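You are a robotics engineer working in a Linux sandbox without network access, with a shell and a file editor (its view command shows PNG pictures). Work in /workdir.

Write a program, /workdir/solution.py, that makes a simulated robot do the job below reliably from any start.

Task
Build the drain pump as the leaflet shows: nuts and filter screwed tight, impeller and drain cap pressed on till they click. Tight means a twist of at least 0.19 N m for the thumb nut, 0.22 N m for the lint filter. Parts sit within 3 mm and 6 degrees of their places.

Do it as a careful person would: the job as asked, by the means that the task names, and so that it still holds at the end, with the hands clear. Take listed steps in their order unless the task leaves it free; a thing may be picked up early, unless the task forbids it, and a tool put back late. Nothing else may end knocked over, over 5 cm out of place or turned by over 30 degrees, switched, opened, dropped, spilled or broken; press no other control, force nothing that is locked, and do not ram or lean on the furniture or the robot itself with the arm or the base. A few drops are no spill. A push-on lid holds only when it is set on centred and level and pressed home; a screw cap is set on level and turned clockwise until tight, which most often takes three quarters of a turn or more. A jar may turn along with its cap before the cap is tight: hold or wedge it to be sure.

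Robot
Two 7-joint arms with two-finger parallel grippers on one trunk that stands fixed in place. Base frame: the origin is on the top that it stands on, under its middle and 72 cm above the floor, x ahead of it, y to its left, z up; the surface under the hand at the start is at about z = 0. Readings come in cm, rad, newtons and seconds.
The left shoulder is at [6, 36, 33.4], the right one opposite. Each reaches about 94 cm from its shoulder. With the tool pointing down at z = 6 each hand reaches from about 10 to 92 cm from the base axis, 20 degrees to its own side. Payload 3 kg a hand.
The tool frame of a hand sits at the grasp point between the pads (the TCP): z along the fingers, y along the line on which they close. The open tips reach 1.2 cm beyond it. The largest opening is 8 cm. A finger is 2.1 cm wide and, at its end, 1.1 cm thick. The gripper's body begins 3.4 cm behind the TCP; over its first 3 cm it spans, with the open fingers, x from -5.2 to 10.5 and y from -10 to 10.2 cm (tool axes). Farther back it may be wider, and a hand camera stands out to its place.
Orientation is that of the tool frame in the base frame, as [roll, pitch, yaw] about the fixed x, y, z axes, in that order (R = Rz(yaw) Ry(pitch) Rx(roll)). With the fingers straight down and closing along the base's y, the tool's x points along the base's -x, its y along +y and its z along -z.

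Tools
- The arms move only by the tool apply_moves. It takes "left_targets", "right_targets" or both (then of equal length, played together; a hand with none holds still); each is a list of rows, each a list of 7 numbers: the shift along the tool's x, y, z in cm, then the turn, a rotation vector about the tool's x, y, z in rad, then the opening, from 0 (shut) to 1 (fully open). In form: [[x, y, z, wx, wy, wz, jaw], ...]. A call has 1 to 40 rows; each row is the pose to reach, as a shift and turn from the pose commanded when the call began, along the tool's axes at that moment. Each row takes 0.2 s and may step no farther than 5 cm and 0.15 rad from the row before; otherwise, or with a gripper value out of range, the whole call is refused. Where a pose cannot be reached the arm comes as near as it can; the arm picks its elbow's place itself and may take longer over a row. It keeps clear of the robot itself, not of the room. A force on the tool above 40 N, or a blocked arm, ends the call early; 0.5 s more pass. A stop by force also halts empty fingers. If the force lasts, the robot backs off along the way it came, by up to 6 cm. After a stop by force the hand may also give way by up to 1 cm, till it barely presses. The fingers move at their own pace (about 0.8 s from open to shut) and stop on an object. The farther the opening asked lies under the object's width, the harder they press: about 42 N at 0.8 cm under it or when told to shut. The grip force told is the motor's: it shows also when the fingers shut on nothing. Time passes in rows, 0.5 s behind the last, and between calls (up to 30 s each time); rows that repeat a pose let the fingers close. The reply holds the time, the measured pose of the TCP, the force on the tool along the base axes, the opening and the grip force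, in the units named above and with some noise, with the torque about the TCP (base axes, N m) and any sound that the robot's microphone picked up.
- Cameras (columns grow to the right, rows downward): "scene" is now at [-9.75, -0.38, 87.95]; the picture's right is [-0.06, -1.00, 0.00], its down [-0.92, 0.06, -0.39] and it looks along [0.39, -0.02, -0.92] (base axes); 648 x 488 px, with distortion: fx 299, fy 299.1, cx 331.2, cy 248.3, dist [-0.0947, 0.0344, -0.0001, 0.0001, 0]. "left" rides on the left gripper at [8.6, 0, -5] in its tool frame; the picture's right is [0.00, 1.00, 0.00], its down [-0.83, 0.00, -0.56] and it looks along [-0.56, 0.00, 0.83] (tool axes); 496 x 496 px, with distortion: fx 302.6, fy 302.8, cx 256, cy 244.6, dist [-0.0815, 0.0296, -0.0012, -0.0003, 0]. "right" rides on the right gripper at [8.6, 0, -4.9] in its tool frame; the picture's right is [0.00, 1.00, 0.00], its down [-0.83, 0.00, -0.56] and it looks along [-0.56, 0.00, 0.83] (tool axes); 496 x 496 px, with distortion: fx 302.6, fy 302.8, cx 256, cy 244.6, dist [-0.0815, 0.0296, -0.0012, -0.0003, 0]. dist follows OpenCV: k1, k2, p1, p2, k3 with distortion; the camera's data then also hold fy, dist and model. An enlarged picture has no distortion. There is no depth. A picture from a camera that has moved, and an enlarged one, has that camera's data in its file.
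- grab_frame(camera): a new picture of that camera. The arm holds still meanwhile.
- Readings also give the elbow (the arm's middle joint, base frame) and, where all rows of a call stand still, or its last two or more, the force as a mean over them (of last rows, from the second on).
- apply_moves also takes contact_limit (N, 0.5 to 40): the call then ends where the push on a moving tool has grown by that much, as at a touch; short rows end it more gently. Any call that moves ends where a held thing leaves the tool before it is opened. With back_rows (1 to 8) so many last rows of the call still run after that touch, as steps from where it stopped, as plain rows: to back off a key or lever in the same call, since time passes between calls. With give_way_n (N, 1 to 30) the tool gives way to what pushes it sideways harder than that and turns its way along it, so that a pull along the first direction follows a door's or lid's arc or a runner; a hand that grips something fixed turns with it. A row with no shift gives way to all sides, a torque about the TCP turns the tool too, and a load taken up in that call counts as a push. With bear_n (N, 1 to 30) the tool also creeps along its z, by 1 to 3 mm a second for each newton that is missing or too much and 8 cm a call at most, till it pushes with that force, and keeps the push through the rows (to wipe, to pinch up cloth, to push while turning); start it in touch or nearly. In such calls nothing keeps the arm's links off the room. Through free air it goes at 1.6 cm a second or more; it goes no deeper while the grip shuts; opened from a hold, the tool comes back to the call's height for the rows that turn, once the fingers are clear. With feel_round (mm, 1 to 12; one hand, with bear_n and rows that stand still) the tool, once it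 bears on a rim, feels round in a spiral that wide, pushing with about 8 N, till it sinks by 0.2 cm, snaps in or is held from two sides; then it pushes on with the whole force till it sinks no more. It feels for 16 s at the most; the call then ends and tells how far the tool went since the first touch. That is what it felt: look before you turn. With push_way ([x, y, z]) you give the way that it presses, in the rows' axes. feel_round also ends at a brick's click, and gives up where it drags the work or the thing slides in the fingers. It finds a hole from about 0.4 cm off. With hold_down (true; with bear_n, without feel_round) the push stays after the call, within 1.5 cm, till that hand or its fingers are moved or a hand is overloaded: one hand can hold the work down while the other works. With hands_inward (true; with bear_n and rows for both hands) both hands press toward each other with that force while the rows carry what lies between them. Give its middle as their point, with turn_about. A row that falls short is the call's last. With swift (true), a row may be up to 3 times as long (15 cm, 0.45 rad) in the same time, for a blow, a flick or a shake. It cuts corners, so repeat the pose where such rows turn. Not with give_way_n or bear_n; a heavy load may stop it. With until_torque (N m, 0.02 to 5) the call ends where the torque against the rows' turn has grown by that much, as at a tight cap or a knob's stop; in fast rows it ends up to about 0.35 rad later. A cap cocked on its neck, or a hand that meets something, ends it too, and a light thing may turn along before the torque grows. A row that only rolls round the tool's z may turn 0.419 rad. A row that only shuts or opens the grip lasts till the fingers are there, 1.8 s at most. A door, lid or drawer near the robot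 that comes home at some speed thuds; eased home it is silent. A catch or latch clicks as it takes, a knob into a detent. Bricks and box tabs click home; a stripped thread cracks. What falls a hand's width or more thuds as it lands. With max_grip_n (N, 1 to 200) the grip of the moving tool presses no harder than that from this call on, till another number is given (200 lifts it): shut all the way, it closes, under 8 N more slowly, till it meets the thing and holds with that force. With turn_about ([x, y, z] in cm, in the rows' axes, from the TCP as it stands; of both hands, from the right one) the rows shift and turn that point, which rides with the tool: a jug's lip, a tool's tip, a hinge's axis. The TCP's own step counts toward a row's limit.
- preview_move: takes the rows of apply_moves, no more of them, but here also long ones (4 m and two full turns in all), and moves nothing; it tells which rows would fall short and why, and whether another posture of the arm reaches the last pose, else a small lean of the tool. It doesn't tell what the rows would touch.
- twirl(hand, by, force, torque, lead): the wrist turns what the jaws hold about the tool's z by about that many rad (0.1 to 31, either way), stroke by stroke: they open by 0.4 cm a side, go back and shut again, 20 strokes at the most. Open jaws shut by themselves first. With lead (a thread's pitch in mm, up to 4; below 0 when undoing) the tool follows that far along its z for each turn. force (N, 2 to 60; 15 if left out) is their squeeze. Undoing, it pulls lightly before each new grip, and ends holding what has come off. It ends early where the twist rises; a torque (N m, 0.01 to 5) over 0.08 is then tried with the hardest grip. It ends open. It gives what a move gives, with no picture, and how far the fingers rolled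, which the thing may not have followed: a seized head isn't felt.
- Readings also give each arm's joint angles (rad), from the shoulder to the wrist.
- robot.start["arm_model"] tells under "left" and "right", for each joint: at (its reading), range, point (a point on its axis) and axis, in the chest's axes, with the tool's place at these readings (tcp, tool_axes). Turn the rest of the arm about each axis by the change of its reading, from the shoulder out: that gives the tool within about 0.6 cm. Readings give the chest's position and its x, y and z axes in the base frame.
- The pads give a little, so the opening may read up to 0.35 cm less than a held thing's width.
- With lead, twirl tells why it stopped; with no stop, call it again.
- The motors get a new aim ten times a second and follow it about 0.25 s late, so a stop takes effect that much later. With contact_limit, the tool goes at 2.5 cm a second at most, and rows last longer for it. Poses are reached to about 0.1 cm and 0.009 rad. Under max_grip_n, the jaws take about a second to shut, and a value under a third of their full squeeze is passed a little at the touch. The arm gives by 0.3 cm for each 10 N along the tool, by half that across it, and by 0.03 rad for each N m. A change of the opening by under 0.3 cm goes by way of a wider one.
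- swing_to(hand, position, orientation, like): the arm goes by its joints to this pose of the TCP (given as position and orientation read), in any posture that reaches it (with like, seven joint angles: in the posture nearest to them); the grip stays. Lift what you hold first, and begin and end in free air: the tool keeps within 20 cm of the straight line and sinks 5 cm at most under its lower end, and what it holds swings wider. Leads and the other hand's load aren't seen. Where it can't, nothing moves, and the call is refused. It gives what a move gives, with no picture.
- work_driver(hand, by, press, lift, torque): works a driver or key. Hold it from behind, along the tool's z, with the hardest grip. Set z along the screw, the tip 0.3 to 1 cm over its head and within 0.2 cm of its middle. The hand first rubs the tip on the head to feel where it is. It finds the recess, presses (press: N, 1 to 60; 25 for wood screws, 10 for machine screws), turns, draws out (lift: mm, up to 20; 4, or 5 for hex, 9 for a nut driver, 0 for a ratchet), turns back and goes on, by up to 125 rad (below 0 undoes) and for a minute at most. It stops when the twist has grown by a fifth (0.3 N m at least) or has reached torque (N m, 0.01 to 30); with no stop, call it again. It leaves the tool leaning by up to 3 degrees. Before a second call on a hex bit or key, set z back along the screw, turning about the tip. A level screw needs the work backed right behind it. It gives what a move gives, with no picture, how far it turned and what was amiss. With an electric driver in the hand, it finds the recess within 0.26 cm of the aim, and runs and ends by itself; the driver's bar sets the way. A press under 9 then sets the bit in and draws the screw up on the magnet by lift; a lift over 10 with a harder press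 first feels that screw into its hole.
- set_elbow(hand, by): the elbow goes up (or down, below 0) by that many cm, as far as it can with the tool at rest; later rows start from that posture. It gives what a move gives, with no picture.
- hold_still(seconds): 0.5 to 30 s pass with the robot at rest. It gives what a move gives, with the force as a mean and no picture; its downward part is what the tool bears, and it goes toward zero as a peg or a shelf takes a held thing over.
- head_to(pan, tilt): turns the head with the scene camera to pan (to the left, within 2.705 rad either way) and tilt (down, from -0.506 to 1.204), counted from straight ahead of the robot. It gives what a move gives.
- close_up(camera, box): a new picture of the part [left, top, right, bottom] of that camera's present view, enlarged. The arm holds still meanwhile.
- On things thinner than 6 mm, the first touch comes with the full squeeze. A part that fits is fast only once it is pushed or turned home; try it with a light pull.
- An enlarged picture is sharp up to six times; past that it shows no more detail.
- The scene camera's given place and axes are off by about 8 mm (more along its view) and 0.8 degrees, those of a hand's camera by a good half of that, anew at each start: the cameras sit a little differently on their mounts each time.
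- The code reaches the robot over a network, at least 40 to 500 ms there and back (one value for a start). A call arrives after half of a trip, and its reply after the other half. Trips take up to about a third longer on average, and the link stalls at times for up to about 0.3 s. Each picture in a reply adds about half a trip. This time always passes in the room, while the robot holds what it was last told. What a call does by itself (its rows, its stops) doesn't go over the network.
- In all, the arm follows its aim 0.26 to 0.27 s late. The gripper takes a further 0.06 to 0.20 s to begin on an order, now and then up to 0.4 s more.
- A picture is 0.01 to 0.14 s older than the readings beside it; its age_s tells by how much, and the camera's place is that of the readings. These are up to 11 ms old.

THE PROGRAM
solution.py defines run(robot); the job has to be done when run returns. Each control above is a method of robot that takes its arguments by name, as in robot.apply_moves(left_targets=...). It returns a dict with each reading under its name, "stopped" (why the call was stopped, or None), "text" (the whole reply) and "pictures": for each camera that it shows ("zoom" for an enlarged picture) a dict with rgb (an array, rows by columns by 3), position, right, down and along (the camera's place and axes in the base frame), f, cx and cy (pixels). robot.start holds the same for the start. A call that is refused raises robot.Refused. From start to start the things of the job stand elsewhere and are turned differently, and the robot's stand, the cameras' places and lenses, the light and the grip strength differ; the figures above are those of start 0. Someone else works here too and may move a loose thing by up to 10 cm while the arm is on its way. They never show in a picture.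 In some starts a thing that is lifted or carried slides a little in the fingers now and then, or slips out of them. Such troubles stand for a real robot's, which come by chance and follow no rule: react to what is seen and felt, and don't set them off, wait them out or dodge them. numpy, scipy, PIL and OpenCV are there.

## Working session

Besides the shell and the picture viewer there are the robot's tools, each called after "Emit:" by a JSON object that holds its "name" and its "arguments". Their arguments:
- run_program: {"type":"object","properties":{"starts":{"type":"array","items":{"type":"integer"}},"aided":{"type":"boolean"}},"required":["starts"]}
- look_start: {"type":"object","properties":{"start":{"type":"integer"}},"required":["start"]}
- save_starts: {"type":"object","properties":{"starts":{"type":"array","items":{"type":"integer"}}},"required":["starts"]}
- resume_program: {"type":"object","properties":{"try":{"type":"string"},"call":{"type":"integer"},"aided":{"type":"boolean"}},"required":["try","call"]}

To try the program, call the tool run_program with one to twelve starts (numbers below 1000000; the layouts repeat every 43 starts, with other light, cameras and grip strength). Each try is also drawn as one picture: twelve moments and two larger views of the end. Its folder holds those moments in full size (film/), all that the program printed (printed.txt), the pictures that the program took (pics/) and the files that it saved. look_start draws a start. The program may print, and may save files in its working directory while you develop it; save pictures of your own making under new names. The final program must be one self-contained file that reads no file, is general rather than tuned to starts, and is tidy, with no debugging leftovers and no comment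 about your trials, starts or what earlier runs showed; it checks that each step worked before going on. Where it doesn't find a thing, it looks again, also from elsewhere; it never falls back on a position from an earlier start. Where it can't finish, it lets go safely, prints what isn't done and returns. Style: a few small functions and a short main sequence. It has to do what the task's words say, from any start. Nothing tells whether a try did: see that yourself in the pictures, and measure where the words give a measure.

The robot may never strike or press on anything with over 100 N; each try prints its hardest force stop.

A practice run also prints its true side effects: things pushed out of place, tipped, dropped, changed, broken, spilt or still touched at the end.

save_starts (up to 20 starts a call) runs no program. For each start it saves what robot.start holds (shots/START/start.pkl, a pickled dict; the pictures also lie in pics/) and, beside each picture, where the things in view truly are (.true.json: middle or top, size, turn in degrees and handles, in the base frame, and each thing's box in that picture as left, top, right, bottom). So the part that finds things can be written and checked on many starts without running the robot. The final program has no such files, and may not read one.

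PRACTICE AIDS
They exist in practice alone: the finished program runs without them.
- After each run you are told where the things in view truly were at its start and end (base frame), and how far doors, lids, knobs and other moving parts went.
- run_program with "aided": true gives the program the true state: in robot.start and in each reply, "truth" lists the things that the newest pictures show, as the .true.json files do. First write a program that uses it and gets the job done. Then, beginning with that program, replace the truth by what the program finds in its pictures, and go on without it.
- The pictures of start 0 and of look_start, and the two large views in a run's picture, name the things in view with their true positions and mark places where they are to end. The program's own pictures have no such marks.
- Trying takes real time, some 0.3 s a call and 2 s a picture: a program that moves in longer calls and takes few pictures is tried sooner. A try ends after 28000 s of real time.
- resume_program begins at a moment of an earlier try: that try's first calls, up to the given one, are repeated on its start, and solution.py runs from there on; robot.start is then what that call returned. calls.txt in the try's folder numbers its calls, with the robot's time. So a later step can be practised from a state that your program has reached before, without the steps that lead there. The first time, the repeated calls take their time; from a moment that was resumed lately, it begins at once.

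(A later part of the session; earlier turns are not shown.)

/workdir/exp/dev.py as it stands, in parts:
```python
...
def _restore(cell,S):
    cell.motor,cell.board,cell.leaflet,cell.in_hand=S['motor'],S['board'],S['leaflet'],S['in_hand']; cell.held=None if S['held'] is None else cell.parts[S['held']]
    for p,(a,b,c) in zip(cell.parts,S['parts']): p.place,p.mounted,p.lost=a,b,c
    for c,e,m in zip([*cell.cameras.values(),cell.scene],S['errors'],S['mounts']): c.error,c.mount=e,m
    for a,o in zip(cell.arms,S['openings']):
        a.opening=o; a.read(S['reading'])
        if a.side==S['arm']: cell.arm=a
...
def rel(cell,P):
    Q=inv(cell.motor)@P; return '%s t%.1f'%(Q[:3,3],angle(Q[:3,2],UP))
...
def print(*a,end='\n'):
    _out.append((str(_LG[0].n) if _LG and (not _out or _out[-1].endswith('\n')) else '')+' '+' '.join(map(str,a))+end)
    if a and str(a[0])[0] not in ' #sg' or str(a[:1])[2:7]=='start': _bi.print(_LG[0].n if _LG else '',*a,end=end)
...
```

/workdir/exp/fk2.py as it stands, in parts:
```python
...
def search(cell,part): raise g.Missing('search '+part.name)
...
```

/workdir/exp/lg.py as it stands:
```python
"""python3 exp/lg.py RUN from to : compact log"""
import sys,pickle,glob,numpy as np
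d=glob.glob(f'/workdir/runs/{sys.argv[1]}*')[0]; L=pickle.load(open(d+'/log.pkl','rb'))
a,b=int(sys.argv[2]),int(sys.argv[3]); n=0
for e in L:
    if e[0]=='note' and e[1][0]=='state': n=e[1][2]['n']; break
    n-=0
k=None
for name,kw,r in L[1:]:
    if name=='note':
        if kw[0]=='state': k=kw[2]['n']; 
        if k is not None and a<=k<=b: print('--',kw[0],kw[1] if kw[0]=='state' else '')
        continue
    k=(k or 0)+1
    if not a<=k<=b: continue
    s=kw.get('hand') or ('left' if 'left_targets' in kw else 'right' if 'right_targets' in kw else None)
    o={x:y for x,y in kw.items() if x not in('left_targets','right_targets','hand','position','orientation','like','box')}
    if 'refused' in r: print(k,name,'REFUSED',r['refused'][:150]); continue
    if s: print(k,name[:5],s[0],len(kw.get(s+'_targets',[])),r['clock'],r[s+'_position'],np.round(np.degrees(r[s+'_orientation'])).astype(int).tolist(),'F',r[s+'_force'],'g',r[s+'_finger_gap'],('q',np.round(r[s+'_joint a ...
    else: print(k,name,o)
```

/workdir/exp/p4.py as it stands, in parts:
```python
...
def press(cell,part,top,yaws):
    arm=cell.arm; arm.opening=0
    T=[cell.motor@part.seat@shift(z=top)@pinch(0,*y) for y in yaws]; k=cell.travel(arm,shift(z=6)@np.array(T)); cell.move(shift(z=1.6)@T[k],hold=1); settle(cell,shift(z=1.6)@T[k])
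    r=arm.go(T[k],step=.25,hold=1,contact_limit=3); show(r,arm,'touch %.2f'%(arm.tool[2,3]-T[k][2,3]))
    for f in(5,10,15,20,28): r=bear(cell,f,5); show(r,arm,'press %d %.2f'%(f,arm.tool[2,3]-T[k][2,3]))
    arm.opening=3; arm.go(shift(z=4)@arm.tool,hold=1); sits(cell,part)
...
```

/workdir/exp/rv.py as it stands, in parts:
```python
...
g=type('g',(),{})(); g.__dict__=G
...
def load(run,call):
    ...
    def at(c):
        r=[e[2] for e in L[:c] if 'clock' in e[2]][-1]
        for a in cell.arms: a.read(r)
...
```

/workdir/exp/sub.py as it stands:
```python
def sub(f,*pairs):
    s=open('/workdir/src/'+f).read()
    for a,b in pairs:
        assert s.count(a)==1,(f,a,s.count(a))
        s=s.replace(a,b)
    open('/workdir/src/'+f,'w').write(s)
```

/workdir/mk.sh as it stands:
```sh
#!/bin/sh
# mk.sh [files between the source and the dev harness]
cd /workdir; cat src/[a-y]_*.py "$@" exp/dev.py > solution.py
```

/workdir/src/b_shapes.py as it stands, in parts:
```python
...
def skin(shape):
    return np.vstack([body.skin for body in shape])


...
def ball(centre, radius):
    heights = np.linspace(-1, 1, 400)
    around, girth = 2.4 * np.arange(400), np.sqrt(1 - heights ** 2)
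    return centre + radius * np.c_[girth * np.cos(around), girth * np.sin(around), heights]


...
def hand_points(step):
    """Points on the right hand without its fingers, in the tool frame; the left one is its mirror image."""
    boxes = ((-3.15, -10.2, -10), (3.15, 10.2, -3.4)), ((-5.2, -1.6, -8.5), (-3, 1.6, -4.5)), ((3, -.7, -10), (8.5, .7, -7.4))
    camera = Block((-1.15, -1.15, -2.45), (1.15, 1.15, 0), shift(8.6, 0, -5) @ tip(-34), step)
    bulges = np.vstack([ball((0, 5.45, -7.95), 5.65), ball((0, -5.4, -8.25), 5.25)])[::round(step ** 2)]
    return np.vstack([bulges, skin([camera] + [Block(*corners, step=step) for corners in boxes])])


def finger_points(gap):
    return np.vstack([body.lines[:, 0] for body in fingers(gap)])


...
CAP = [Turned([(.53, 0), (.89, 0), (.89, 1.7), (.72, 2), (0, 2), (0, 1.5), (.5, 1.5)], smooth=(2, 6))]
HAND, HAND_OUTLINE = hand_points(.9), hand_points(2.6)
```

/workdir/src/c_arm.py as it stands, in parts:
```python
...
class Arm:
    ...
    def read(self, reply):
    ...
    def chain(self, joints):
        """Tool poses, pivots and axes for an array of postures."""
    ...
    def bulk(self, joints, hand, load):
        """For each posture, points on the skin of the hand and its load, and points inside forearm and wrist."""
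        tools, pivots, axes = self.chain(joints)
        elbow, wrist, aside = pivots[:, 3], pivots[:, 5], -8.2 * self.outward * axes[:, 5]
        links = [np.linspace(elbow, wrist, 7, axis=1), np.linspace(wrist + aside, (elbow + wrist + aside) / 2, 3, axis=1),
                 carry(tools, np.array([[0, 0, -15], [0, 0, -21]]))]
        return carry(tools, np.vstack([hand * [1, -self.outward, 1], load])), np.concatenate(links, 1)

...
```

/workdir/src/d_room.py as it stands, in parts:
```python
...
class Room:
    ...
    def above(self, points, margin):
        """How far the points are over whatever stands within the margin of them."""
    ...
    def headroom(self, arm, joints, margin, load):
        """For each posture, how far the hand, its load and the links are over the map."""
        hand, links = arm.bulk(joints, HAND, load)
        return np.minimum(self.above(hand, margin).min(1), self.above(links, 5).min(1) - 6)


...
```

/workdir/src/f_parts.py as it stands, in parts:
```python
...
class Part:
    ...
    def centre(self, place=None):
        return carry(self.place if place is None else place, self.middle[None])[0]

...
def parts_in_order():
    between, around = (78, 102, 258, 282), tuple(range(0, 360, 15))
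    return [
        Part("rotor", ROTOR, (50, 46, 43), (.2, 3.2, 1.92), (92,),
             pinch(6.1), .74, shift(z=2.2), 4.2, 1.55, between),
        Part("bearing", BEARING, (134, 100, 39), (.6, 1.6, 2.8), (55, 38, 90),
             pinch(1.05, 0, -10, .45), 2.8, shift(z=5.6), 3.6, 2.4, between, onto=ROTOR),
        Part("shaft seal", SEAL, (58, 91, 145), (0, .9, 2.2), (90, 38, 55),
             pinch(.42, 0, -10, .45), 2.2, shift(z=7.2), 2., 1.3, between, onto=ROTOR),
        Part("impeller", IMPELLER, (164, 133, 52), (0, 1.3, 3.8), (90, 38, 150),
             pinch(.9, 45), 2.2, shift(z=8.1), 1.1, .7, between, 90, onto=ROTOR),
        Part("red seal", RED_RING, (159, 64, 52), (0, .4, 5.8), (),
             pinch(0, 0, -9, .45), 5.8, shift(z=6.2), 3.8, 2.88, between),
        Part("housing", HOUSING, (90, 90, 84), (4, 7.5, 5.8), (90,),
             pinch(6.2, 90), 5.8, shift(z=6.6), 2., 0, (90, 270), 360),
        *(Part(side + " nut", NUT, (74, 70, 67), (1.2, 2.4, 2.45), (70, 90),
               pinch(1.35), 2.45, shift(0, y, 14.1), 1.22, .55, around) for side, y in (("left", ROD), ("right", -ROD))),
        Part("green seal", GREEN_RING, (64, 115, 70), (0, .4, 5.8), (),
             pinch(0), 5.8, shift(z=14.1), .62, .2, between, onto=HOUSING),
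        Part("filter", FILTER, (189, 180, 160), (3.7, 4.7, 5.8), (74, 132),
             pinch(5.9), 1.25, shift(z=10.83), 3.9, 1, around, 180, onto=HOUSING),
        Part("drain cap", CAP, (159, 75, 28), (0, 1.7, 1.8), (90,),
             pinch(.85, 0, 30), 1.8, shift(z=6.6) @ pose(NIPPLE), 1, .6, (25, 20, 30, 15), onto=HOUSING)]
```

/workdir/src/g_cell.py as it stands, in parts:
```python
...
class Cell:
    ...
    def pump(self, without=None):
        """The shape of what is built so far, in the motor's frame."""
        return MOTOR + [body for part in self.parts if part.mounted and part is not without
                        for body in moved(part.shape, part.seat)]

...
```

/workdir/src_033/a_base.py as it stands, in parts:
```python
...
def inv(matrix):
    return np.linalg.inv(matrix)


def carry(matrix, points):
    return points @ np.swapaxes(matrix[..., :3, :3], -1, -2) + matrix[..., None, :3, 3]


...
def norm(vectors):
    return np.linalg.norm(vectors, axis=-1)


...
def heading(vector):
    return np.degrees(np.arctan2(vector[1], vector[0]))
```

```bash
cd /workdir && ./mk.sh && python3 exp/lg.py 033_start142 600 660 | cut -c1-260; grep -n "" runs/033_start142*/out.txt | sed -n '/filter/,$p' | head -60 | cut -c1-200
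```

```text
600 swing r 0 1721.6 [-26.23, -67.89, 20.33] [180, 1, 45] F [-0.3, 0.1, -0.4] g 6.63   
601 apply r 2 1722.6 [-26.18, -68.03, 20.32] [-180, 1, 45] F [0.3, 1.0, 0.1] g 6.63   
602 close_up {'camera': 'scene'}
603 swing l 0 1755.6 [5.88, 80.61, 24.79] [-180, 0, -82] F [-0.6, -0.1, 0.1] g 3.0   
604 swing l 0 1758.4 [36.79, 66.43, 29.38] [-179, 0, -119] F [0.1, -0.3, 0.3] g 3.0   
605 swing l 0 1760.6 [47.49, 35.56, 33.84] [-179, 0, -157] F [-0.3, -0.6, 0.3] g 3.0   
606 swing l 0 1762.6 [33.2, 7.9, 38.02] [-180, 0, 166] F [-1.1, -0.1, -0.4] g 3.0   
607 swing l 0 1764.8 [34.13, -17.08, 18.83] [180, 0, 150] F [0.0, -0.2, 0.7] g 3.0   
608 apply l 2 1765.8 [34.14, -16.97, 18.87] [-180, 0, 150] F [-0.3, -0.9, -0.7] g 3.0   
609 close_up {'camera': 'left'}
610 apply l 1 1778.8 [34.14, -16.97, 18.87] [-180, 0, 150] F [0.4, -0.1, -0.2] g 6.99   
611 swing l 0 1781.1 [33.76, -16.65, 18.04] [180, 28, 149] F [0.4, 0.1, -0.3] g 6.99   
612 apply l 4 1782.6 [33.76, -16.58, 9.8] [-180, 28, 149] F [-0.8, -0.1, 0.4] g 6.99   
613 close_up {'camera': 'left'}
614 apply l 2 1785.7 [33.85, -16.93, 6.51] [-179, 28, 149] F [1.2, 0.1, -0.3] g 6.99  {'contact_limit': 8} he arm was blocked (hand on something outside); the commanded pose is now the measured one
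615 apply l 1 1786.7 [33.85, -16.93, 6.52] [-179, 28, 149] F [0.5, -0.2, -0.4] g 7.79   
616 apply l 4 1788.1 [33.78, -16.9, 11.44] [-179, 28, 149] F [-0.6, -0.7, -0.3] g 7.79   
617 apply l 2 1789.7 [33.8, -16.89, 15.07] [-179, 28, 149] F [0.3, 0.1, 0.2] g 7.79   
618 swing l 0 1792.3 [30.29, 1.91, 34.0] [180, 0, 90] F [0.5, 0.8, 0.2] g 7.79   
619 apply l 2 1793.3 [30.23, 1.9, 33.99] [-180, 0, 90] F [0.1, -0.4, -1.0] g 7.79   
620 close_up {'camera': 'left'}
621 swing l 0 1799.4 [34.27, -16.92, 18.77] [-180, 0, -30] F [0.3, -0.6, 0.3] g 7.79   
622 apply l 2 1800.4 [34.27, -16.93, 18.88] [-180, 0, -30] F [-0.1, 0.4, -0.7] g 7.79   
623 close_up {'camera': 'left'}
624 apply l 1 1812.1 [34.26, -16.94, 18.86] [180, 0, -30] F [0.1, 0.2, 0.0] g 7.0   
625 swing l 0 1813.6 [33.58, -16.51, 14.92] [-178, -12, -29] F [0.6, -0.5, -0.3] g 7.0   
626 swing l 0 1815.3 [33.59, -16.48, 17.95] [180, -29, -30] F [0.4, 0.8, -0.7] g 7.0   
627 apply l 4 1816.7 [33.59, -16.44, 9.66] [-180, -29, -31] F [0.0, 0.2, -0.4] g 7.0   
628 close_up {'camera': 'left'}
629 apply l 2 1819.6 [33.45, -16.82, 6.54] [180, -29, -30] F [-1.1, 0.8, 0.2] g 7.0  {'contact_limit': 8} he arm was blocked (hand on something outside); the commanded pose is now the measured one
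630 apply l 1 1820.6 [33.47, -16.86, 6.55] [180, -29, -30] F [0.4, -0.3, 0.7] g 7.79   
631 apply l 4 1822.1 [33.52, -16.76, 11.45] [180, -29, -30] F [0.0, 0.4, -0.1] g 7.79   
632 apply l 4 1824.1 [33.6, -16.72, 21.11] [180, -29, -30] F [0.2, -0.4, 0.1] g 7.79   
633 swing l 0 1826.0 [32.95, -8.02, 24.62] [172, -2, 33] F [-0.8, 0.3, 0.0] g 7.79   
634 swing l 0 1828.0 [30.31, 1.99, 34.05] [180, 0, 90] F [0.4, 0.3, -0.7] g 7.79   
635 apply l 2 1829.0 [30.2, 1.97, 33.94] [180, 0, 90] F [0.1, 0.4, 0.6] g 7.79   
636 close_up {'camera': 'left'}
637 swing l 0 1834.2 [34.17, -16.86, 18.77] [-180, 0, 150] F [0.4, -0.2, -0.6] g 7.79   
638 apply l 2 1835.2 [34.3, -16.91, 18.65] [-180, 0, 150] F [-0.3, 0.5, -0.3] g 7.79   
639 close_up {'camera': 'left'}
640 apply l 1 1846.8 [34.29, -16.91, 18.65] [-180, 0, 150] F [-0.2, -0.7, 0.9] g 6.99   
641 swing l 0 1849.1 [33.79, -16.61, 18.0] [-180, 28, 150] F [0.1, 0.1, 0.2] g 6.99   
642 apply l 4 1850.6 [33.72, -16.68, 9.9] [-180, 28, 151] F [0.4, -0.3, -0.8] g 6.99   
643 close_up {'camera': 'left'}
644 apply l 2 1853.7 [33.75, -16.83, 6.33] [-180, 28, 151] F [0.2, -0.6, -0.2] g 6.99  {'contact_limit': 8} he arm was blocked (hand on something outside); the commanded pose is now the measured one
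645 apply l 1 1854.7 [33.76, -16.85, 6.33] [-180, 28, 151] F [0.6, 0.2, -0.2] g 7.82   
646 apply l 4 1856.1 [33.76, -16.84, 11.34] [-180, 28, 151] F [1.1, -0.1, -0.1] g 7.82   
647 apply l 3 1857.9 [33.81, -16.91, 18.09] [-180, 28, 151] F [0.3, -0.6, 0.4] g 7.82   
648 swing l 0 1859.7 [32.58, -8.63, 23.02] [179, 8, 123] F [-0.9, 0.8, -0.4] g 7.82   
649 swing l 0 1861.4 [30.2, 1.8, 34.01] [180, 0, 90] F [0.0, -0.1, -0.5] g 7.82   
650 apply l 2 1862.4 [30.21, 1.9, 34.04] [-180, 0, 90] F [-0.1, -0.1, -0.4] g 7.82   
651 close_up {'camera': 'left'}
652 swing l 0 1867.2 [34.27, -16.92, 18.84] [180, 0, 150] F [-0.1, 0.0, 0.5] g 7.82   
653 apply l 2 1868.2 [34.28, -16.85, 18.8] [180, 0, 150] F [-0.3, 0.0, -0.8] g 7.82   
654 close_up {'camera': 'left'}
655 apply l 1 1880.5 [34.28, -16.85, 18.81] [180, 0, 150] F [0.1, -0.1, -0.1] g 7.0   
656 apply l 4 1881.9 [33.8, -16.58, 9.9] [-180, -1, 149] F [-0.2, 0.2, -0.2] g 7.0   
657 close_up {'camera': 'left'}
658 apply l 2 1885.2 [33.79, -16.69, 4.8] [-180, -1, 149] F [-0.3, -0.8, 0.0] g 7.0  {'contact_limit': 8} 
659 apply l 5 1886.9 [33.6, -16.59, 4.08] [-180, -1, 149] F [-0.6, 1.1, 0.3] g 7.0  {'contact_limit': 5} 
660 apply l 2 1887.9 [33.69, -16.58, 3.95] [-180, -1, 149] F [-0.2, -0.3, 0.4] g 7.0   
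14:45    noted filter 0.56 [15.1   3.93  2.85] 74
15:45 # 45 rotor t 89.8
16:57    far 0.77 [16.98 23.28  3.49] 0
17:61    near 0.73 0.65 [16.99 23.28  3.49] 0 right final -70
18:62 Trying again: the right arm falls short
19:67    refind 0.58 [30.45  1.94  1.02] -0.12
20:70    far 0.71 [16.97 23.27  3.49] 0
21:74    near 0.70 0.65 [16.97 23.27  3.49] 0 right final -20
22:75 Trying again: the right arm falls short
23:80    refind 0.59 [30.44  1.94  1.02] -0.13
24:83    far 0.79 [16.99 23.29  3.49] 0
25:85    near 0.74 0.78 [16.97 23.28  3.49] 0 right cross 165
26:89    gap 1.76 1.92 False
27:94    set up [42.15 39.85  3.49] 0 -0.10
28:109    far 0.84 [42.21 39.9   3.49] 0
29:113    near 0.73 0.70 [42.22 39.9   3.49] 0 left final -175
30:119    gap 0.63 0.74 False
31:120 # 120 rotor held t 261.1
32:124    held 0.82 [ 0.12  0.1  -0.03] [-0.15  0.6  -0.  ]
33:125    motor 0.71 [0.17 0.13 0.  ] -0.27  
34:127    held 0.74 [ 0.07 -0.05 -0.02] [ 0.04  0.18 -0.  ]
35:128    motor 0.63 [0.15 0.13 0.  ] -0.25  
36:132    down 1.45 [0.17 0.13 3.65] t0.1
37:132 # 132 rotor in t 278.4
38:136    motor 0.71 [0.13 0.13 0.  ] -0.39  sits 0.74 [-0.01  0.14  2.53] t0.5
39:142    motor 0.69 [ 0.01 -0.   -0.  ] -0.33  sits 0.74 [0.   0.01 2.24] t0.3
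40:142    RESULT rotor True 0.04
41:142 # 142 bearing t 289.9
42:155    far 0.92 [32.96 34.11  0.92] 12
43:159    near 0.95 0.92 [32.96 34.08  0.96] 12 right cross -90
44:165    gap 2.65 2.8 False
45:170    set up [40.09 38.    0.8 ] 0 -0.10
46:175    far 0.85 [40.09 38.    0.8 ] 0
47:178    near 0.86 0.89 [40.1  38.01  0.8 ] 0 right final -110
48:182    gap 2.62 2.8 False
49:183 # 183 bearing held t 361.8
50:188    held 0.90 [-0.04  0.03 -0.01] [0.09 0.22 0.  ]
51:189    motor 0.54 [-0.1 -0.1 -0. ] -0.28  guide 0.47 [ 0.01 -0.01  2.2 ] 
52:191    held 0.88 [-0.06  0.01  0.02] [-0.17 -0.07  0.  ]
53:192    motor 0.56 [-0.09 -0.1  -0.  ] -0.31  guide 0.57 [ 0.01 -0.02  2.2 ] 
54:199    down 2.41 [-0.13 -0.11  8.  ] t0.2
55:199 # 199 bearing in t 383.0
56:203    motor 0.53 [-0.08 -0.11 -0.  ] -0.21  sits 0.83 [-0.01  0.03  5.62] t0.4
57:203    RESULT bearing True 0.02
58:203 # 203 shaft seal t 385.4
59:216    far 0.80 [ 16.48 -15.99   0.46] 0
60:219    near 0.70 0.86 [ 16.48 -15.99   0.46] 0 left final 30
61:223    gap 2.05 2.2 False
62:224 # 224 shaft seal held t 424.3
63:228    held 0.79 [-0.01  0.06 -0.09] [0.21 0.15 0.  ]
64:229    motor 0.68 [0.09 0.11 0.  ] -0.29  guide 0.54 [-0.   -0.01  2.2 ] 
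65:231    held 0.82 [-0.01  0.   -0.04] [-0.03  0.01  0.  ]
66:232    motor 0.67 [0.09 0.09 0.01] -0.25  guide 0.55 [0.  0.  2.2] 
67:238    down 1.76 [0.12 0.12 8.97] t0.1
68:239    felt 1.15 [-0.18  0.09  8.37] t1.2 it sank and bears again, or is held from two sides
69:239 # 239 shaft seal in t 450.1
70:243    motor 0.69 [-0.04  0.07  0.  ] -0.85  sits 0.80 [ 0.05 -0.01  7.23] t0.2
71:243    RESULT shaft seal True 0.03
72:243 # 243 impeller t 452.9
73:247    far 0.83 [ 27.57 -10.74   1.97] 0
```

```bash
cd /workdir; cat exp/fk2.py
```

```text
"""planning sweep with a kinematic fake: python3 exp/fk2.py LAYOUT..."""
import sys; args=sys.argv[1:]; exec(open('/workdir/exp/fake.py').read().split("if __name__")[0])
import os; os.makedirs('/tmp/fk',exist_ok=True)
g=type('g',(),{})(); g.__dict__=G; pose,shift,spin,tip=g.pose,g.shift,g.spin,g.tip
NAMES={'magnet rotor':'rotor','brass bearing':'bearing','shaft seal':'shaft seal','impeller':'impeller','red housing seal':'red seal','pump housing':'housing','thumb nut':'nut','green filter seal':'green seal','lint filter':'filter','drain cap':'drain cap'}
C=[]
def survey(cell):
    C[:]=[cell]
    for t in cell.robot._r.truth:
        c=np.array(t['centre'])
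        if 'leaflet' in t['name']: cell.leaflet=shift(c[0]+1,c[1],0)@spin(t['yaw']+90)
        if 'red' in t['name']: cell.motor=cell.board=shift(c[0]-3,c[1]-21.5,1)
        for p in cell.parts:
            if p.lost and p.name.endswith(NAMES.get(t['name'],'?')):
                p.place=pose(c)@spin(t['yaw']+90)@tip(t['tilt'])@pose(-p.middle); p.lost=False
                if t['tilt']: p.place=shift(z=t['foot_top_z'][0]-g.carry(p.place,p.skin)[:,2].min())@p.place
                break
    for p in cell.parts:
        if not p.lost and 1<p.tilt<60:
            c=p.centre(); r=c-cell.motor[:3,3]; az=180 if r[0]<-10.5 else 0 if r[0]>14.8 and abs(r[1])<31 else 90*np.sign(r[1])
            p.place=pose(c)@spin(az)@tip(p.tilt)@pose(-p.middle)
        if not p.lost and p.tilt>1: p.place=shift(z=-g.carry(p.place,p.skin)[:,2].min())@p.place
    return [cell.scene.look((33,0,0),9)]
def fall(part,floor):
    com=part.middle*(.55 if part.name=='rotor' else 1); V=part.skin-com; d=-part.place[2,:3].copy(); R=part.place[:3,:3].copy(); c=part.centre()
    for it in range(900):
        v=V[(V@d).argmax()]; grad=v-d*(v@d); e=g.unit(d-(.02 if it<600 else .002)*grad/max(g.norm(grad),.3))
        R=R@pose(rotvec=np.cross(e,d))[:3,:3]; d=e
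    P=np.eye(4); P[:3,:3]=R
    if abs(R[2,2])>.999: P=spin(g.heading(R[:,0]))@pose(rotvec=(np.pi*(R[2,2]<0),0,0))
    if part.two_sided and R[2,2]<-.9: P=np.eye(4)
    P=shift(*(c-part.centre(P))[:2])@P
    return shift(z=floor-g.carry(P,part.skin)[:,2].min())@P
def settle_part(cell,part,*a):
    if getattr(part,'relaid',0):
        part.relaid=0; c=part.centre(); floor=float(cell.on_board(c[None])[0]>0)
        part.place=fall(part,floor)
    return part.place,1
_su=g.set_up
def set_up(cell,part,**k): _su(cell,part,**k); part.relaid=1
def search(cell,part): raise g.Missing('search '+part.name)
G.update(survey=survey,calibrate=lambda v,m:(m,1),note_parts=lambda *a:None,make_out=settle_part,polish=lambda c,p,v,P:(P,1),refine=lambda v,s,p,*a,**k:(p,1),set_up=set_up,search=search,
  match=lambda v,s,ps,*a:list(ps),find_motor=lambda v,gs,*a,**k:(gs[len(gs)//2],1))
_take=g.take
def take(cell,part,grip): cell.robot._r.width=grip.width-.1; _take(cell,part,grip)
G['take']=take
_am=Fake.apply_moves
def am(s,**kw):
    r=_am(s,**kw); k='left' if 'left_targets' in kw else 'right'
    if kw[k+'_targets'][-1][6]==0: s.state[k+'_finger_gap']=r[k+'_finger_gap']=getattr(s,'width',0)
    if 'bear_n' in kw: r['heard']='snap'
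    r[k+'_moment']=[0,0,1]
    if 'until_torque' in kw and np.random.rand()<.4: r['stopped']='torque'
    return r
Fake.apply_moves=am; Fake.twirl=lambda s,**k:dict(s.state,stopped='rose to the torque')
Fake.hold_still=lambda s,**k:dict(s.state,stopped=None,left_moment=[0,0,1],right_moment=[0,0,1])
for n in args:
    os.chdir('/workdir'); f=Fake(n); os.chdir('/tmp/fk'); G['_out'].clear(); G['_LG'].clear(); print('layout',n,flush=True); G['run'](f); os.rename('out.txt',f'out{n}.txt')
    print('  relays',[l.split('set up')[1].strip() for l in G['_out'] if 'set up' in l],flush=True)
```

```bash
cd /workdir && export OMP_NUM_THREADS=1 && cat > /tmp/a.py <<'E'
exec(open('/workdir/exp/rv.py').read())
cell,view=load('033_start142',613)
print('motor',cell.motor[:3,3],g.heading(cell.motor[:3,0]))
part=[p for p in cell.parts if p.name=='filter'][0]
for p in cell.parts: print(p.name,p.mounted,p.lost,p.centre() if p.place is not None else None)
for c in (614,629,644,659):
    view.at(c); arm=cell.arms[0]
    room=cell.room(part)
    hand,links=arm.bulk(arm.joints[None],g.HAND,g.finger_points(7))
    print(c,arm.joints,'tool',arm.tool[:3,3])
    piv=arm.chain(arm.joints[None])[1][0]; print('pivots',piv[3:])
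    print(' hand above',room.above(hand,.25).min(),hand[0][room.above(hand,.25)[0].argmin()],' links',room.above(links,5)[0]-6)
    pts=g.carry(cell.motor,g.skin(cell.pump()+g.COILS))
    d=g.norm(links[0][:,None]-pts); print(' link dist',d.min(1))
    d=g.norm(hand[0][:,None]-pts[::3]); print(' hand dist',d.min(), g.carry(g.inv(arm.tool),hand[0][d.min(1).argmin()][None]))
    print(view.log[c-1][2]['text'][:900])
E
python3 /tmp/a.py
```

```text
motor [30.26  1.91  1.01] -0.909680144668968
rotor True False [30.59  2.06  6.75]
bearing True False [30.48  1.99  7.44]
shaft seal True False [30.5   2.03  8.71]
impeller True False [30.5   2.01 10.16]
red seal True False [30.36  1.92  7.4 ]
housing True False [30.37  1.95 11.61]
left nut True False [30.29  6.5  16.33]
right nut True False [30.23 -2.67 16.28]
green seal True False [30.23  1.9  15.25]
filter False False [15.1   3.93  2.85]
drain cap False False [ 15.46 -21.68   1.  ]
614 [ 1.7   0.66 -0.55  2.27  0.04 -0.08  0.73] tool [ 33.85 -16.93   6.51]
pivots [[  7.02  10.81  54.14]
 [ 23.53  -3.82  21.64]
 [ 23.53  -3.82  21.64]
 [ 29.77 -14.48  15.37]]
 hand above 3.947332530032364 [ 35.96 -12.7    4.97]  links [48.14 42.72 37.31 30.87 25.46 19.05  3.68 12.09 21.86 30.62 12.75 18.04]
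 link dist [42.98 36.77 30.68 24.81 18.88 12.64  6.92 13.37 18.27 26.22  9.88 11.78]
 hand dist 1.6577013871680564 [[  3.15  10.13 -10.04]]
clock: 1785.7
left_position: [33.85, -16.93, 6.51]
left_orientation: [-3.131, 0.492, 2.609]
left_force: [1.2, 0.1, -0.3]
left_moment: [0.03, 0.03, 0.03]
left_finger_gap: 6.99
left_grip_force: 0.1
left_joint angles: [1.702, 0.656, -0.553, 2.265, 0.04, -0.077, 0.733]
left_elbow: [7.11, 10.73, 54.11]
right_position: [-26.19, -68.03, 20.32]
right_orientation: [-3.141, 0.014, 0.78]
right_force: [-0.7, -0.1, -0.5]
right_moment: [0.02, 0.03, 0.02]
right_finger_gap: 6.63
right_grip_force: 0.1
right_joint angles: [-2.265, -0.079, -0.094, 2.539, -0.01, 0.667, 0.01]
right_elbow: [2.0, -39.65, 65.53]
left joints allow a turn about the tool's z of: [5.411, -2.269]
the left wrist leant on something, up to 40 N
chest position: [-0.02, -0.0, 33.38]
chest axes: [[1.0, 0.0, 0.0], [0.0, 1.0, 0.0], [0.0, 0.0, 1.0]]
head pan, tilt: [0.0, 1.166]
hardest press of base, trunk or arm so far: 38 N
stops so far: 1
629 [ 1.72  0.66 -0.58  2.28 -0.05 -0.09 -2.32] tool [ 33.45 -16.82   6.54]
pivots [[  6.7   10.82  54.17]
 [ 23.72  -3.42  21.76]
 [ 23.72  -3.42  21.76]
 [ 29.34 -14.32  15.3 ]]
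 hand above 3.9326311803524616 [ 35.61 -12.54   4.96]  links [48.17 42.76 37.36 30.95 25.55 19.15  3.8  11.89 21.72 30.54 12.66 17.92]
 link dist [43.18 36.93 30.81 24.89 18.99 12.69  6.79 12.98 18.23 26.2   9.81 11.8 ]
 hand dist 1.2315329902903636 [[ -3.45  -9.38 -10.09]]
clock: 1819.6
left_position: [33.45, -16.82, 6.54]
left_orientation: [3.133, -0.501, -0.531]
left_force: [-1.1, 0.8, 0.2]
left_moment: [-0.02, -0.03, 0.0]
left_finger_gap: 7.0
left_grip_force: 0.0
left_joint angles: [1.723, 0.658, -0.581, 2.276, -0.047, -0.086, -2.318]
left_elbow: [6.65, 11.0, 54.38]
right_position: [-26.19, -68.02, 20.32]
right_orientation: [-3.141, 0.014, 0.78]
right_force: [0.3, -0.7, 0.3]
right_moment: [0.0, 0.01, 0.0]
right_finger_gap: 6.63
right_grip_force: 0.0
right_joint angles: [-2.265, -0.079, -0.094, 2.539, -0.01, 0.667, 0.01]
right_elbow: [2.0, -39.65, 65.53]
left joints allow a turn about the tool's z of: [2.269, -3.491]
the left wrist leant on something, up to 40 N
chest position: [-0.02, -0.0, 33.38]
chest axes: [[1.0, 0.0, 0.0001], [0.0, 1.0, 0.0], [-0.0001, 0.0, 1.0]]
head pan, tilt: [0.0, 1.166]
hardest press of base, trunk or arm so far: 38 N
stops so 
644 [ 1.73  0.67 -0.57  2.27  0.03 -0.07  0.77] tool [ 33.75 -16.83   6.33]
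pivots [[  6.54  10.59  53.9 ]
 [ 23.4   -3.83  21.49]
 [ 23.4   -3.83  21.49]
 [ 29.6  -14.46  15.13]]
 hand above 3.7384670318523012 [ 35.8  -12.53   4.76]  links [47.9  42.5  37.1  30.68 25.28 18.88  3.53 11.79 21.58 30.35 12.5  17.78]
 link dist [43.01 36.79 30.71 24.84 18.87 12.64  6.93 13.4  18.29 26.22  9.9  11.78]
 hand dist 1.4078840348525439 [[  3.15  10.17 -10.  ]]
clock: 1853.7
left_position: [33.75, -16.83, 6.33]
left_orientation: [-3.135, 0.496, 2.629]
left_force: [0.2, -0.6, -0.2]
left_moment: [0.01, -0.02, -0.02]
left_finger_gap: 6.99
left_grip_force: 0.1
left_joint angles: [1.726, 0.668, -0.574, 2.265, 0.033, -0.072, 0.771]
left_elbow: [7.02, 10.82, 53.72]
right_position: [-26.19, -68.03, 20.33]
right_orientation: [-3.141, 0.014, 0.78]
right_force: [-0.1, 1.4, 0.5]
right_moment: [0.02, 0.03, -0.01]
right_finger_gap: 6.63
right_grip_force: 0.0
right_joint angles: [-2.265, -0.079, -0.094, 2.539, -0.01, 0.667, 0.01]
right_elbow: [2.0, -39.65, 65.53]
left joints allow a turn about the tool's z of: [5.411, -2.269]
the left wrist leant on something, up to 45 N
chest position: [-0.02, -0.0, 33.38]
chest axes: [[1.0, 0.0, 0.0], [0.0, 1.0, 0.0], [0.0, 0.0, 1.0]]
head pan, tilt: [0.0, 1.166]
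hardest press of base, trunk or arm so far: 43 N
stops so far
659 [ 1.07  0.62  0.02  2.02 -0.01  0.52  0.55] tool [ 33.6  -16.59   4.08]
pivots [[ 17.89  14.03  54.41]
 [ 29.75  -8.87  24.78]
 [ 29.75  -8.87  24.78]
 [ 33.72 -16.6   13.99]]
 hand above 1.7515483744685243 [ 32.01 -21.17   2.78]  links [47.39 42.45 25.42 17.86 11.15  6.21  1.27 17.8  24.21 32.6  11.97 17.97]
 link dist [39.23 33.45 27.99 22.99 17.48 12.4   8.82 13.54 16.86 24.   13.29 15.22]
 hand dist 3.757844403440121 [[ 3.15 10.26 -3.34]]
clock: 1886.9
left_position: [33.6, -16.59, 4.08]
left_orientation: [-3.141, -0.01, 2.599]
left_force: [-0.6, 1.1, 0.3]
left_moment: [0.0, 0.03, 0.0]
left_finger_gap: 7.0
left_grip_force: 0.1
left_joint angles: [1.068, 0.616, 0.017, 2.021, -0.01, 0.515, 0.548]
left_elbow: [17.98, 13.86, 54.58]
right_position: [-26.19, -68.02, 20.33]
right_orientation: [-3.141, 0.014, 0.78]
right_force: [-0.9, 0.5, 0.5]
right_moment: [0.04, 0.01, 0.0]
right_finger_gap: 6.63
right_grip_force: 0.1
right_joint angles: [-2.264, -0.079, -0.096, 2.539, -0.01, 0.667, 0.01]
right_elbow: [2.0, -39.65, 65.53]
left joints allow a turn about the tool's z of: [4.887, -2.094]
chest position: [-0.02, -0.0, 33.38]
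chest axes: [[1.0, 0.0, 0.0], [0.0, 1.0, 0.0], [0.0, 0.0, 1.0]]
head pan, tilt: [0.0, 1.166]
hardest press of base, trunk or arm so far: 43 N
stops so far: 3
```

```bash
cd /workdir && export OMP_NUM_THREADS=1 && cat > /tmp/a.py <<'E'
exec(open('/workdir/exp/rv.py').read())
import re
for d in sorted(glob.glob('/workdir/runs/03[0-4]_start*')):
    try: A=pickle.load(open(d+'/log.pkl','rb'))
    except Exception: continue
    L=[e for e in A[1:] if e[0]!='note']
    le=[(i+1,m.group(0)) for i,e in enumerate(L) if (m:=re.search(r'.*leant.*',e[2].get('text','')))]
    hp=[m.group(0) for e in L if (m:=re.search(r'hardest press.*',e[2].get('text','')))]
    print(d.split('/')[-1],le[:6],hp[-1:] )
E
python3 /tmp/a.py
```

```text
030_start43 [] []
030_start44 [] []
030_start46 [] []
030_start47 [] []
030_start52 [] []
030_start53 [] []
030_start57 [] []
030_start62 [] []
031_start50 [] []
032_start105 [] []
032_start86 [] []
032_start89 [] []
032_start90 [] []
032_start93 [] []
032_start95 [] []
032_start96 [] []
032_start98 [] []
033_start136 [] []
033_start139 [] []
033_start141 [] []
033_start142 [(614, 'the left wrist leant on something, up to 40 N'), (615, 'the left wrist leant on something, up to 5 N'), (616, 'the left wrist leant on something, up to 4 N'), (629, 'the left wrist leant on something, up to 40 N'), (630, 'the left wrist leant on something, up to 14 N'), (631, 'the left wrist leant on something, up to 12 N')] ['hardest press of base, trunk or arm so far: 43 N']
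033_start143 [] []
033_start145 [] []
033_start146 [] []
033_start147 [] []
034_start44 [(252, 'the right wrist leant on something, up to 27 N'), (253, 'the right wrist leant on something, up to 41 N'), (254, 'the right wrist leant on something, up to 8 N')] ['hardest press of base, trunk or arm so far: 39 N']
```

```bash
cd /workdir && export OMP_NUM_THREADS=1 && cat > /tmp/a.py <<'E'
exec(open('/workdir/exp/rv.py').read())
import re
rows=[]
for d in sorted(glob.glob('/workdir/runs/03[023]_start*')):
    run=d.split('/')[-1]
    try: cell,view=load(run,300)
    except Exception as e: print(run,e); continue
    A=pickle.load(open(d+'/log.pkl','rb')); n=0; S=None
    for name,kw,r in A[1:]:
        if name=='note':
            if kw[0]=='state':
                S=kw[2]; g._restore(cell,S); pts=g.carry(cell.motor,g.skin(cell.pump()+g.COILS))[::3]; lf=g.carry(cell.leaflet,g.skin(g.LEAFLET))[::7]; pts=np.vstack([pts,lf])
            continue
        n+=1
        if S is None or 'clock' not in r: continue
        for arm in cell.arms:
            arm.read(r)
            if arm.tool[0,3]<5: continue
            _,piv,ax=arm.chain(arm.joints[None]); w=piv[0,5]; a=8.2*arm.outward*ax[0,5]/8.2
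            dd=g.norm(pts-w); k=dd.argmin(); rel=pts[k]-w
            _,links=arm.bulk(arm.joints[None],g.HAND,g.finger_points(7))
            dl=g.norm(links[0][:,None]-pts).min(1)
            rows.append((dd[k],run,n,rel@a,g.norm(rel-(rel@a)*a),'leant' in r['text'],dl))
rows.sort(key=lambda r:r[0]); seen={}
for r in rows:
    key=(r[1],r[2]//15)
    if key in seen: continue
    seen[key]=1; print('%.1f'%r[0],r[1],r[2],'axial %.1f radial %.1f'%r[3:5],r[5])
    if len(seen)>14: break
print(np.array([r[6] for r in rows]).min(0))
E
python3 /tmp/a.py; python3 exp/lg.py 034_start44 250 254 | cut -c1-250
```

```text
6.8 033_start142 629 axial 3.4 radial 5.9 True
6.8 033_start142 630 axial 3.4 radial 5.9 True
6.9 033_start142 645 axial 4.0 radial 5.6 True
6.9 033_start142 614 axial 3.9 radial 5.7 True
6.9 032_start86 633 axial -3.7 radial 5.8 False
7.5 032_start98 458 axial 1.3 radial 7.4 False
8.0 033_start146 396 axial -0.6 radial 8.0 False
8.2 033_start146 414 axial 4.4 radial 6.9 False
8.2 033_start141 398 axial 3.7 radial 7.3 False
8.5 032_start86 616 axial -4.2 radial 7.5 False
8.6 032_start86 506 axial -0.3 radial 8.6 False
8.6 030_start53 302 axial 7.2 radial 4.7 False
8.6 033_start146 434 axial 3.5 radial 7.9 False
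8.6 032_start89 333 axial 3.5 radial 7.9 False
8.7 033_start146 436 axial 3.4 radial 7.9 False
[17.13 14.02 11.6   8.54  7.94  7.23  6.79  5.65  4.87  8.32  5.83  6.6 ]
250 swing_to REFUSED it found no way there; nothing moved
251 apply r 3 154.9 [24.98, 29.61, 9.95] [180, -45, 162] F [0.1, -0.7, -0.4] g 3.98   
252 apply r 4 156.3 [25.4, 30.32, 4.0] [179, -45, 162] F [0.1, -0.1, 0.0] g 3.98   
253 swing r 0 157.3 [24.44, 30.78, 4.22] [179, -45, 163] F [-0.4, -0.1, 0.6] g 3.98   he arm was blocked (hand on something outside); the commanded pose is now the measured one
-- swing 
254 apply r 2 158.4 [25.28, 29.77, 7.34] [-180, -45, 162] F [-0.6, 1.2, 0.2] g 3.98   
```

```bash
cd /workdir && export OMP_NUM_THREADS=1 && cat > /tmp/e.py <<'E'
exec(open('/workdir/exp/sub.py').read())
sub('d_room.py',("""        return np.minimum(self.above(hand, margin).min(1), self.above(links, 5).min(1) - 6)""",
"""        points = np.hstack([hand, links[:, 6:7] + WRIST])
        return np.minimum(self.above(points, margin).min(1), self.above(links, 5).min(1) - 6)"""))
sub('b_shapes.py',("HAND, HAND_OUTLINE = hand_points(.9), hand_points(2.6)","HAND, HAND_OUTLINE, WRIST = hand_points(.9), hand_points(2.6), ball(0, 7.2)[:200]"))
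sub('f_parts.py',("(4, 7.5, 5.8)","(0, 7.5, 5.8)"))
E
python3 /tmp/e.py; ./mk.sh exp/nolim.py; (timeout 550 python3 exp/fk3.py 6000 6008 > /tmp/g1.txt 2>&1 & timeout 550 python3 exp/fk3.py 6008 6016 > /tmp/g2.txt 2>&1; wait); cat /tmp/g1.txt /tmp/g2.txt | cut -c1-220
```

```text
6000 FAIL the housing does not stand up housing [24.4 28.8] rel [-6.1 16.8] r20 t 142 az90 6 143s 127s ['right cross 120', 'right cross 136', 'right cross 121', 'right cross 106', 'right cross 91', 'right cross 106']
6001 ok housing [13.4 16.5] rel [-17.1   4.5] r21 t 180 az-180 3 126s 34s 
6002 ok housing [ 28.7 -22.8] rel [ -1.8 -14.8] r26 t 142 az131 3 103s 30s 
6003 ok housing [51.3 28.3] rel [20.8 26.3] r46 t 180 az-86 3 120s 28s 
6004 FAIL there is no room for the fingers at the housing housing [ 26.6 -24.1] rel [ -3.9 -36.1] r24 t 90 az40 0 9s 6s []
6005 ok housing [ 27.  -10.3] rel [ -3.5 -17.3] r33 t 90 az-180 3 112s 27s 
6006 FAIL the housing does not stand up housing [41.  -5.3] rel [ 10.5 -17.3] r47 t 180 az149 6 143s 125s ['right cross -60', 'right cross -167', 'right cross 180', 'right cross 165', 'right cross 150', 'right cross 150'
6007 ok housing [36.4 -9.1] rel [  5.9 -16.1] r41 t 63 az-5 2 68s 7s 
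6008 ok housing [38.5 -8.8] rel [  8.  -15.8] r42 t 43 az180 2 70s 8s 
6009 ok housing [ 39.8 -13.1] rel [  9.3 -15.1] r41 t 68 az-180 2 87s 9s 
6010 ok housing [23.4 36.3] rel [-7.1 24.3] r17 t 142 az-26 3 94s 32s 
6011 ok housing [ 52.7 -39. ] rel [ 27.2 -36. ] r47 t 68 az-90 3 101s 32s 
6012 FAIL the left arm finds no way there housing [47.1 33.8] rel [21.6 36.8] r41 t 68 az80 0 7s 2s []
6013 FAIL the housing does not stand up housing [ 21.  -15.7] rel [ -4.5 -12.7] r25 t 180 az135 6 150s 128s ['left cross -45', 'left cross 166', 'right cross 163', 'right cross 148', 'right cross 133', 'right cross 133']
6014 FAIL the housing does not stand up housing [ 32.3 -24.6] rel [  1.8 -16.6] r29 t 180 az90 6 155s 126s ['left cross -45', 'left cross 73', 'left cross 90', 'left cross 90', 'left cross 90', 'left cross 90']
6015 ok housing [ 28.7 -13.9] rel [  3.2 -15.9] r32 t 63 az179 2 72s 8s 
```

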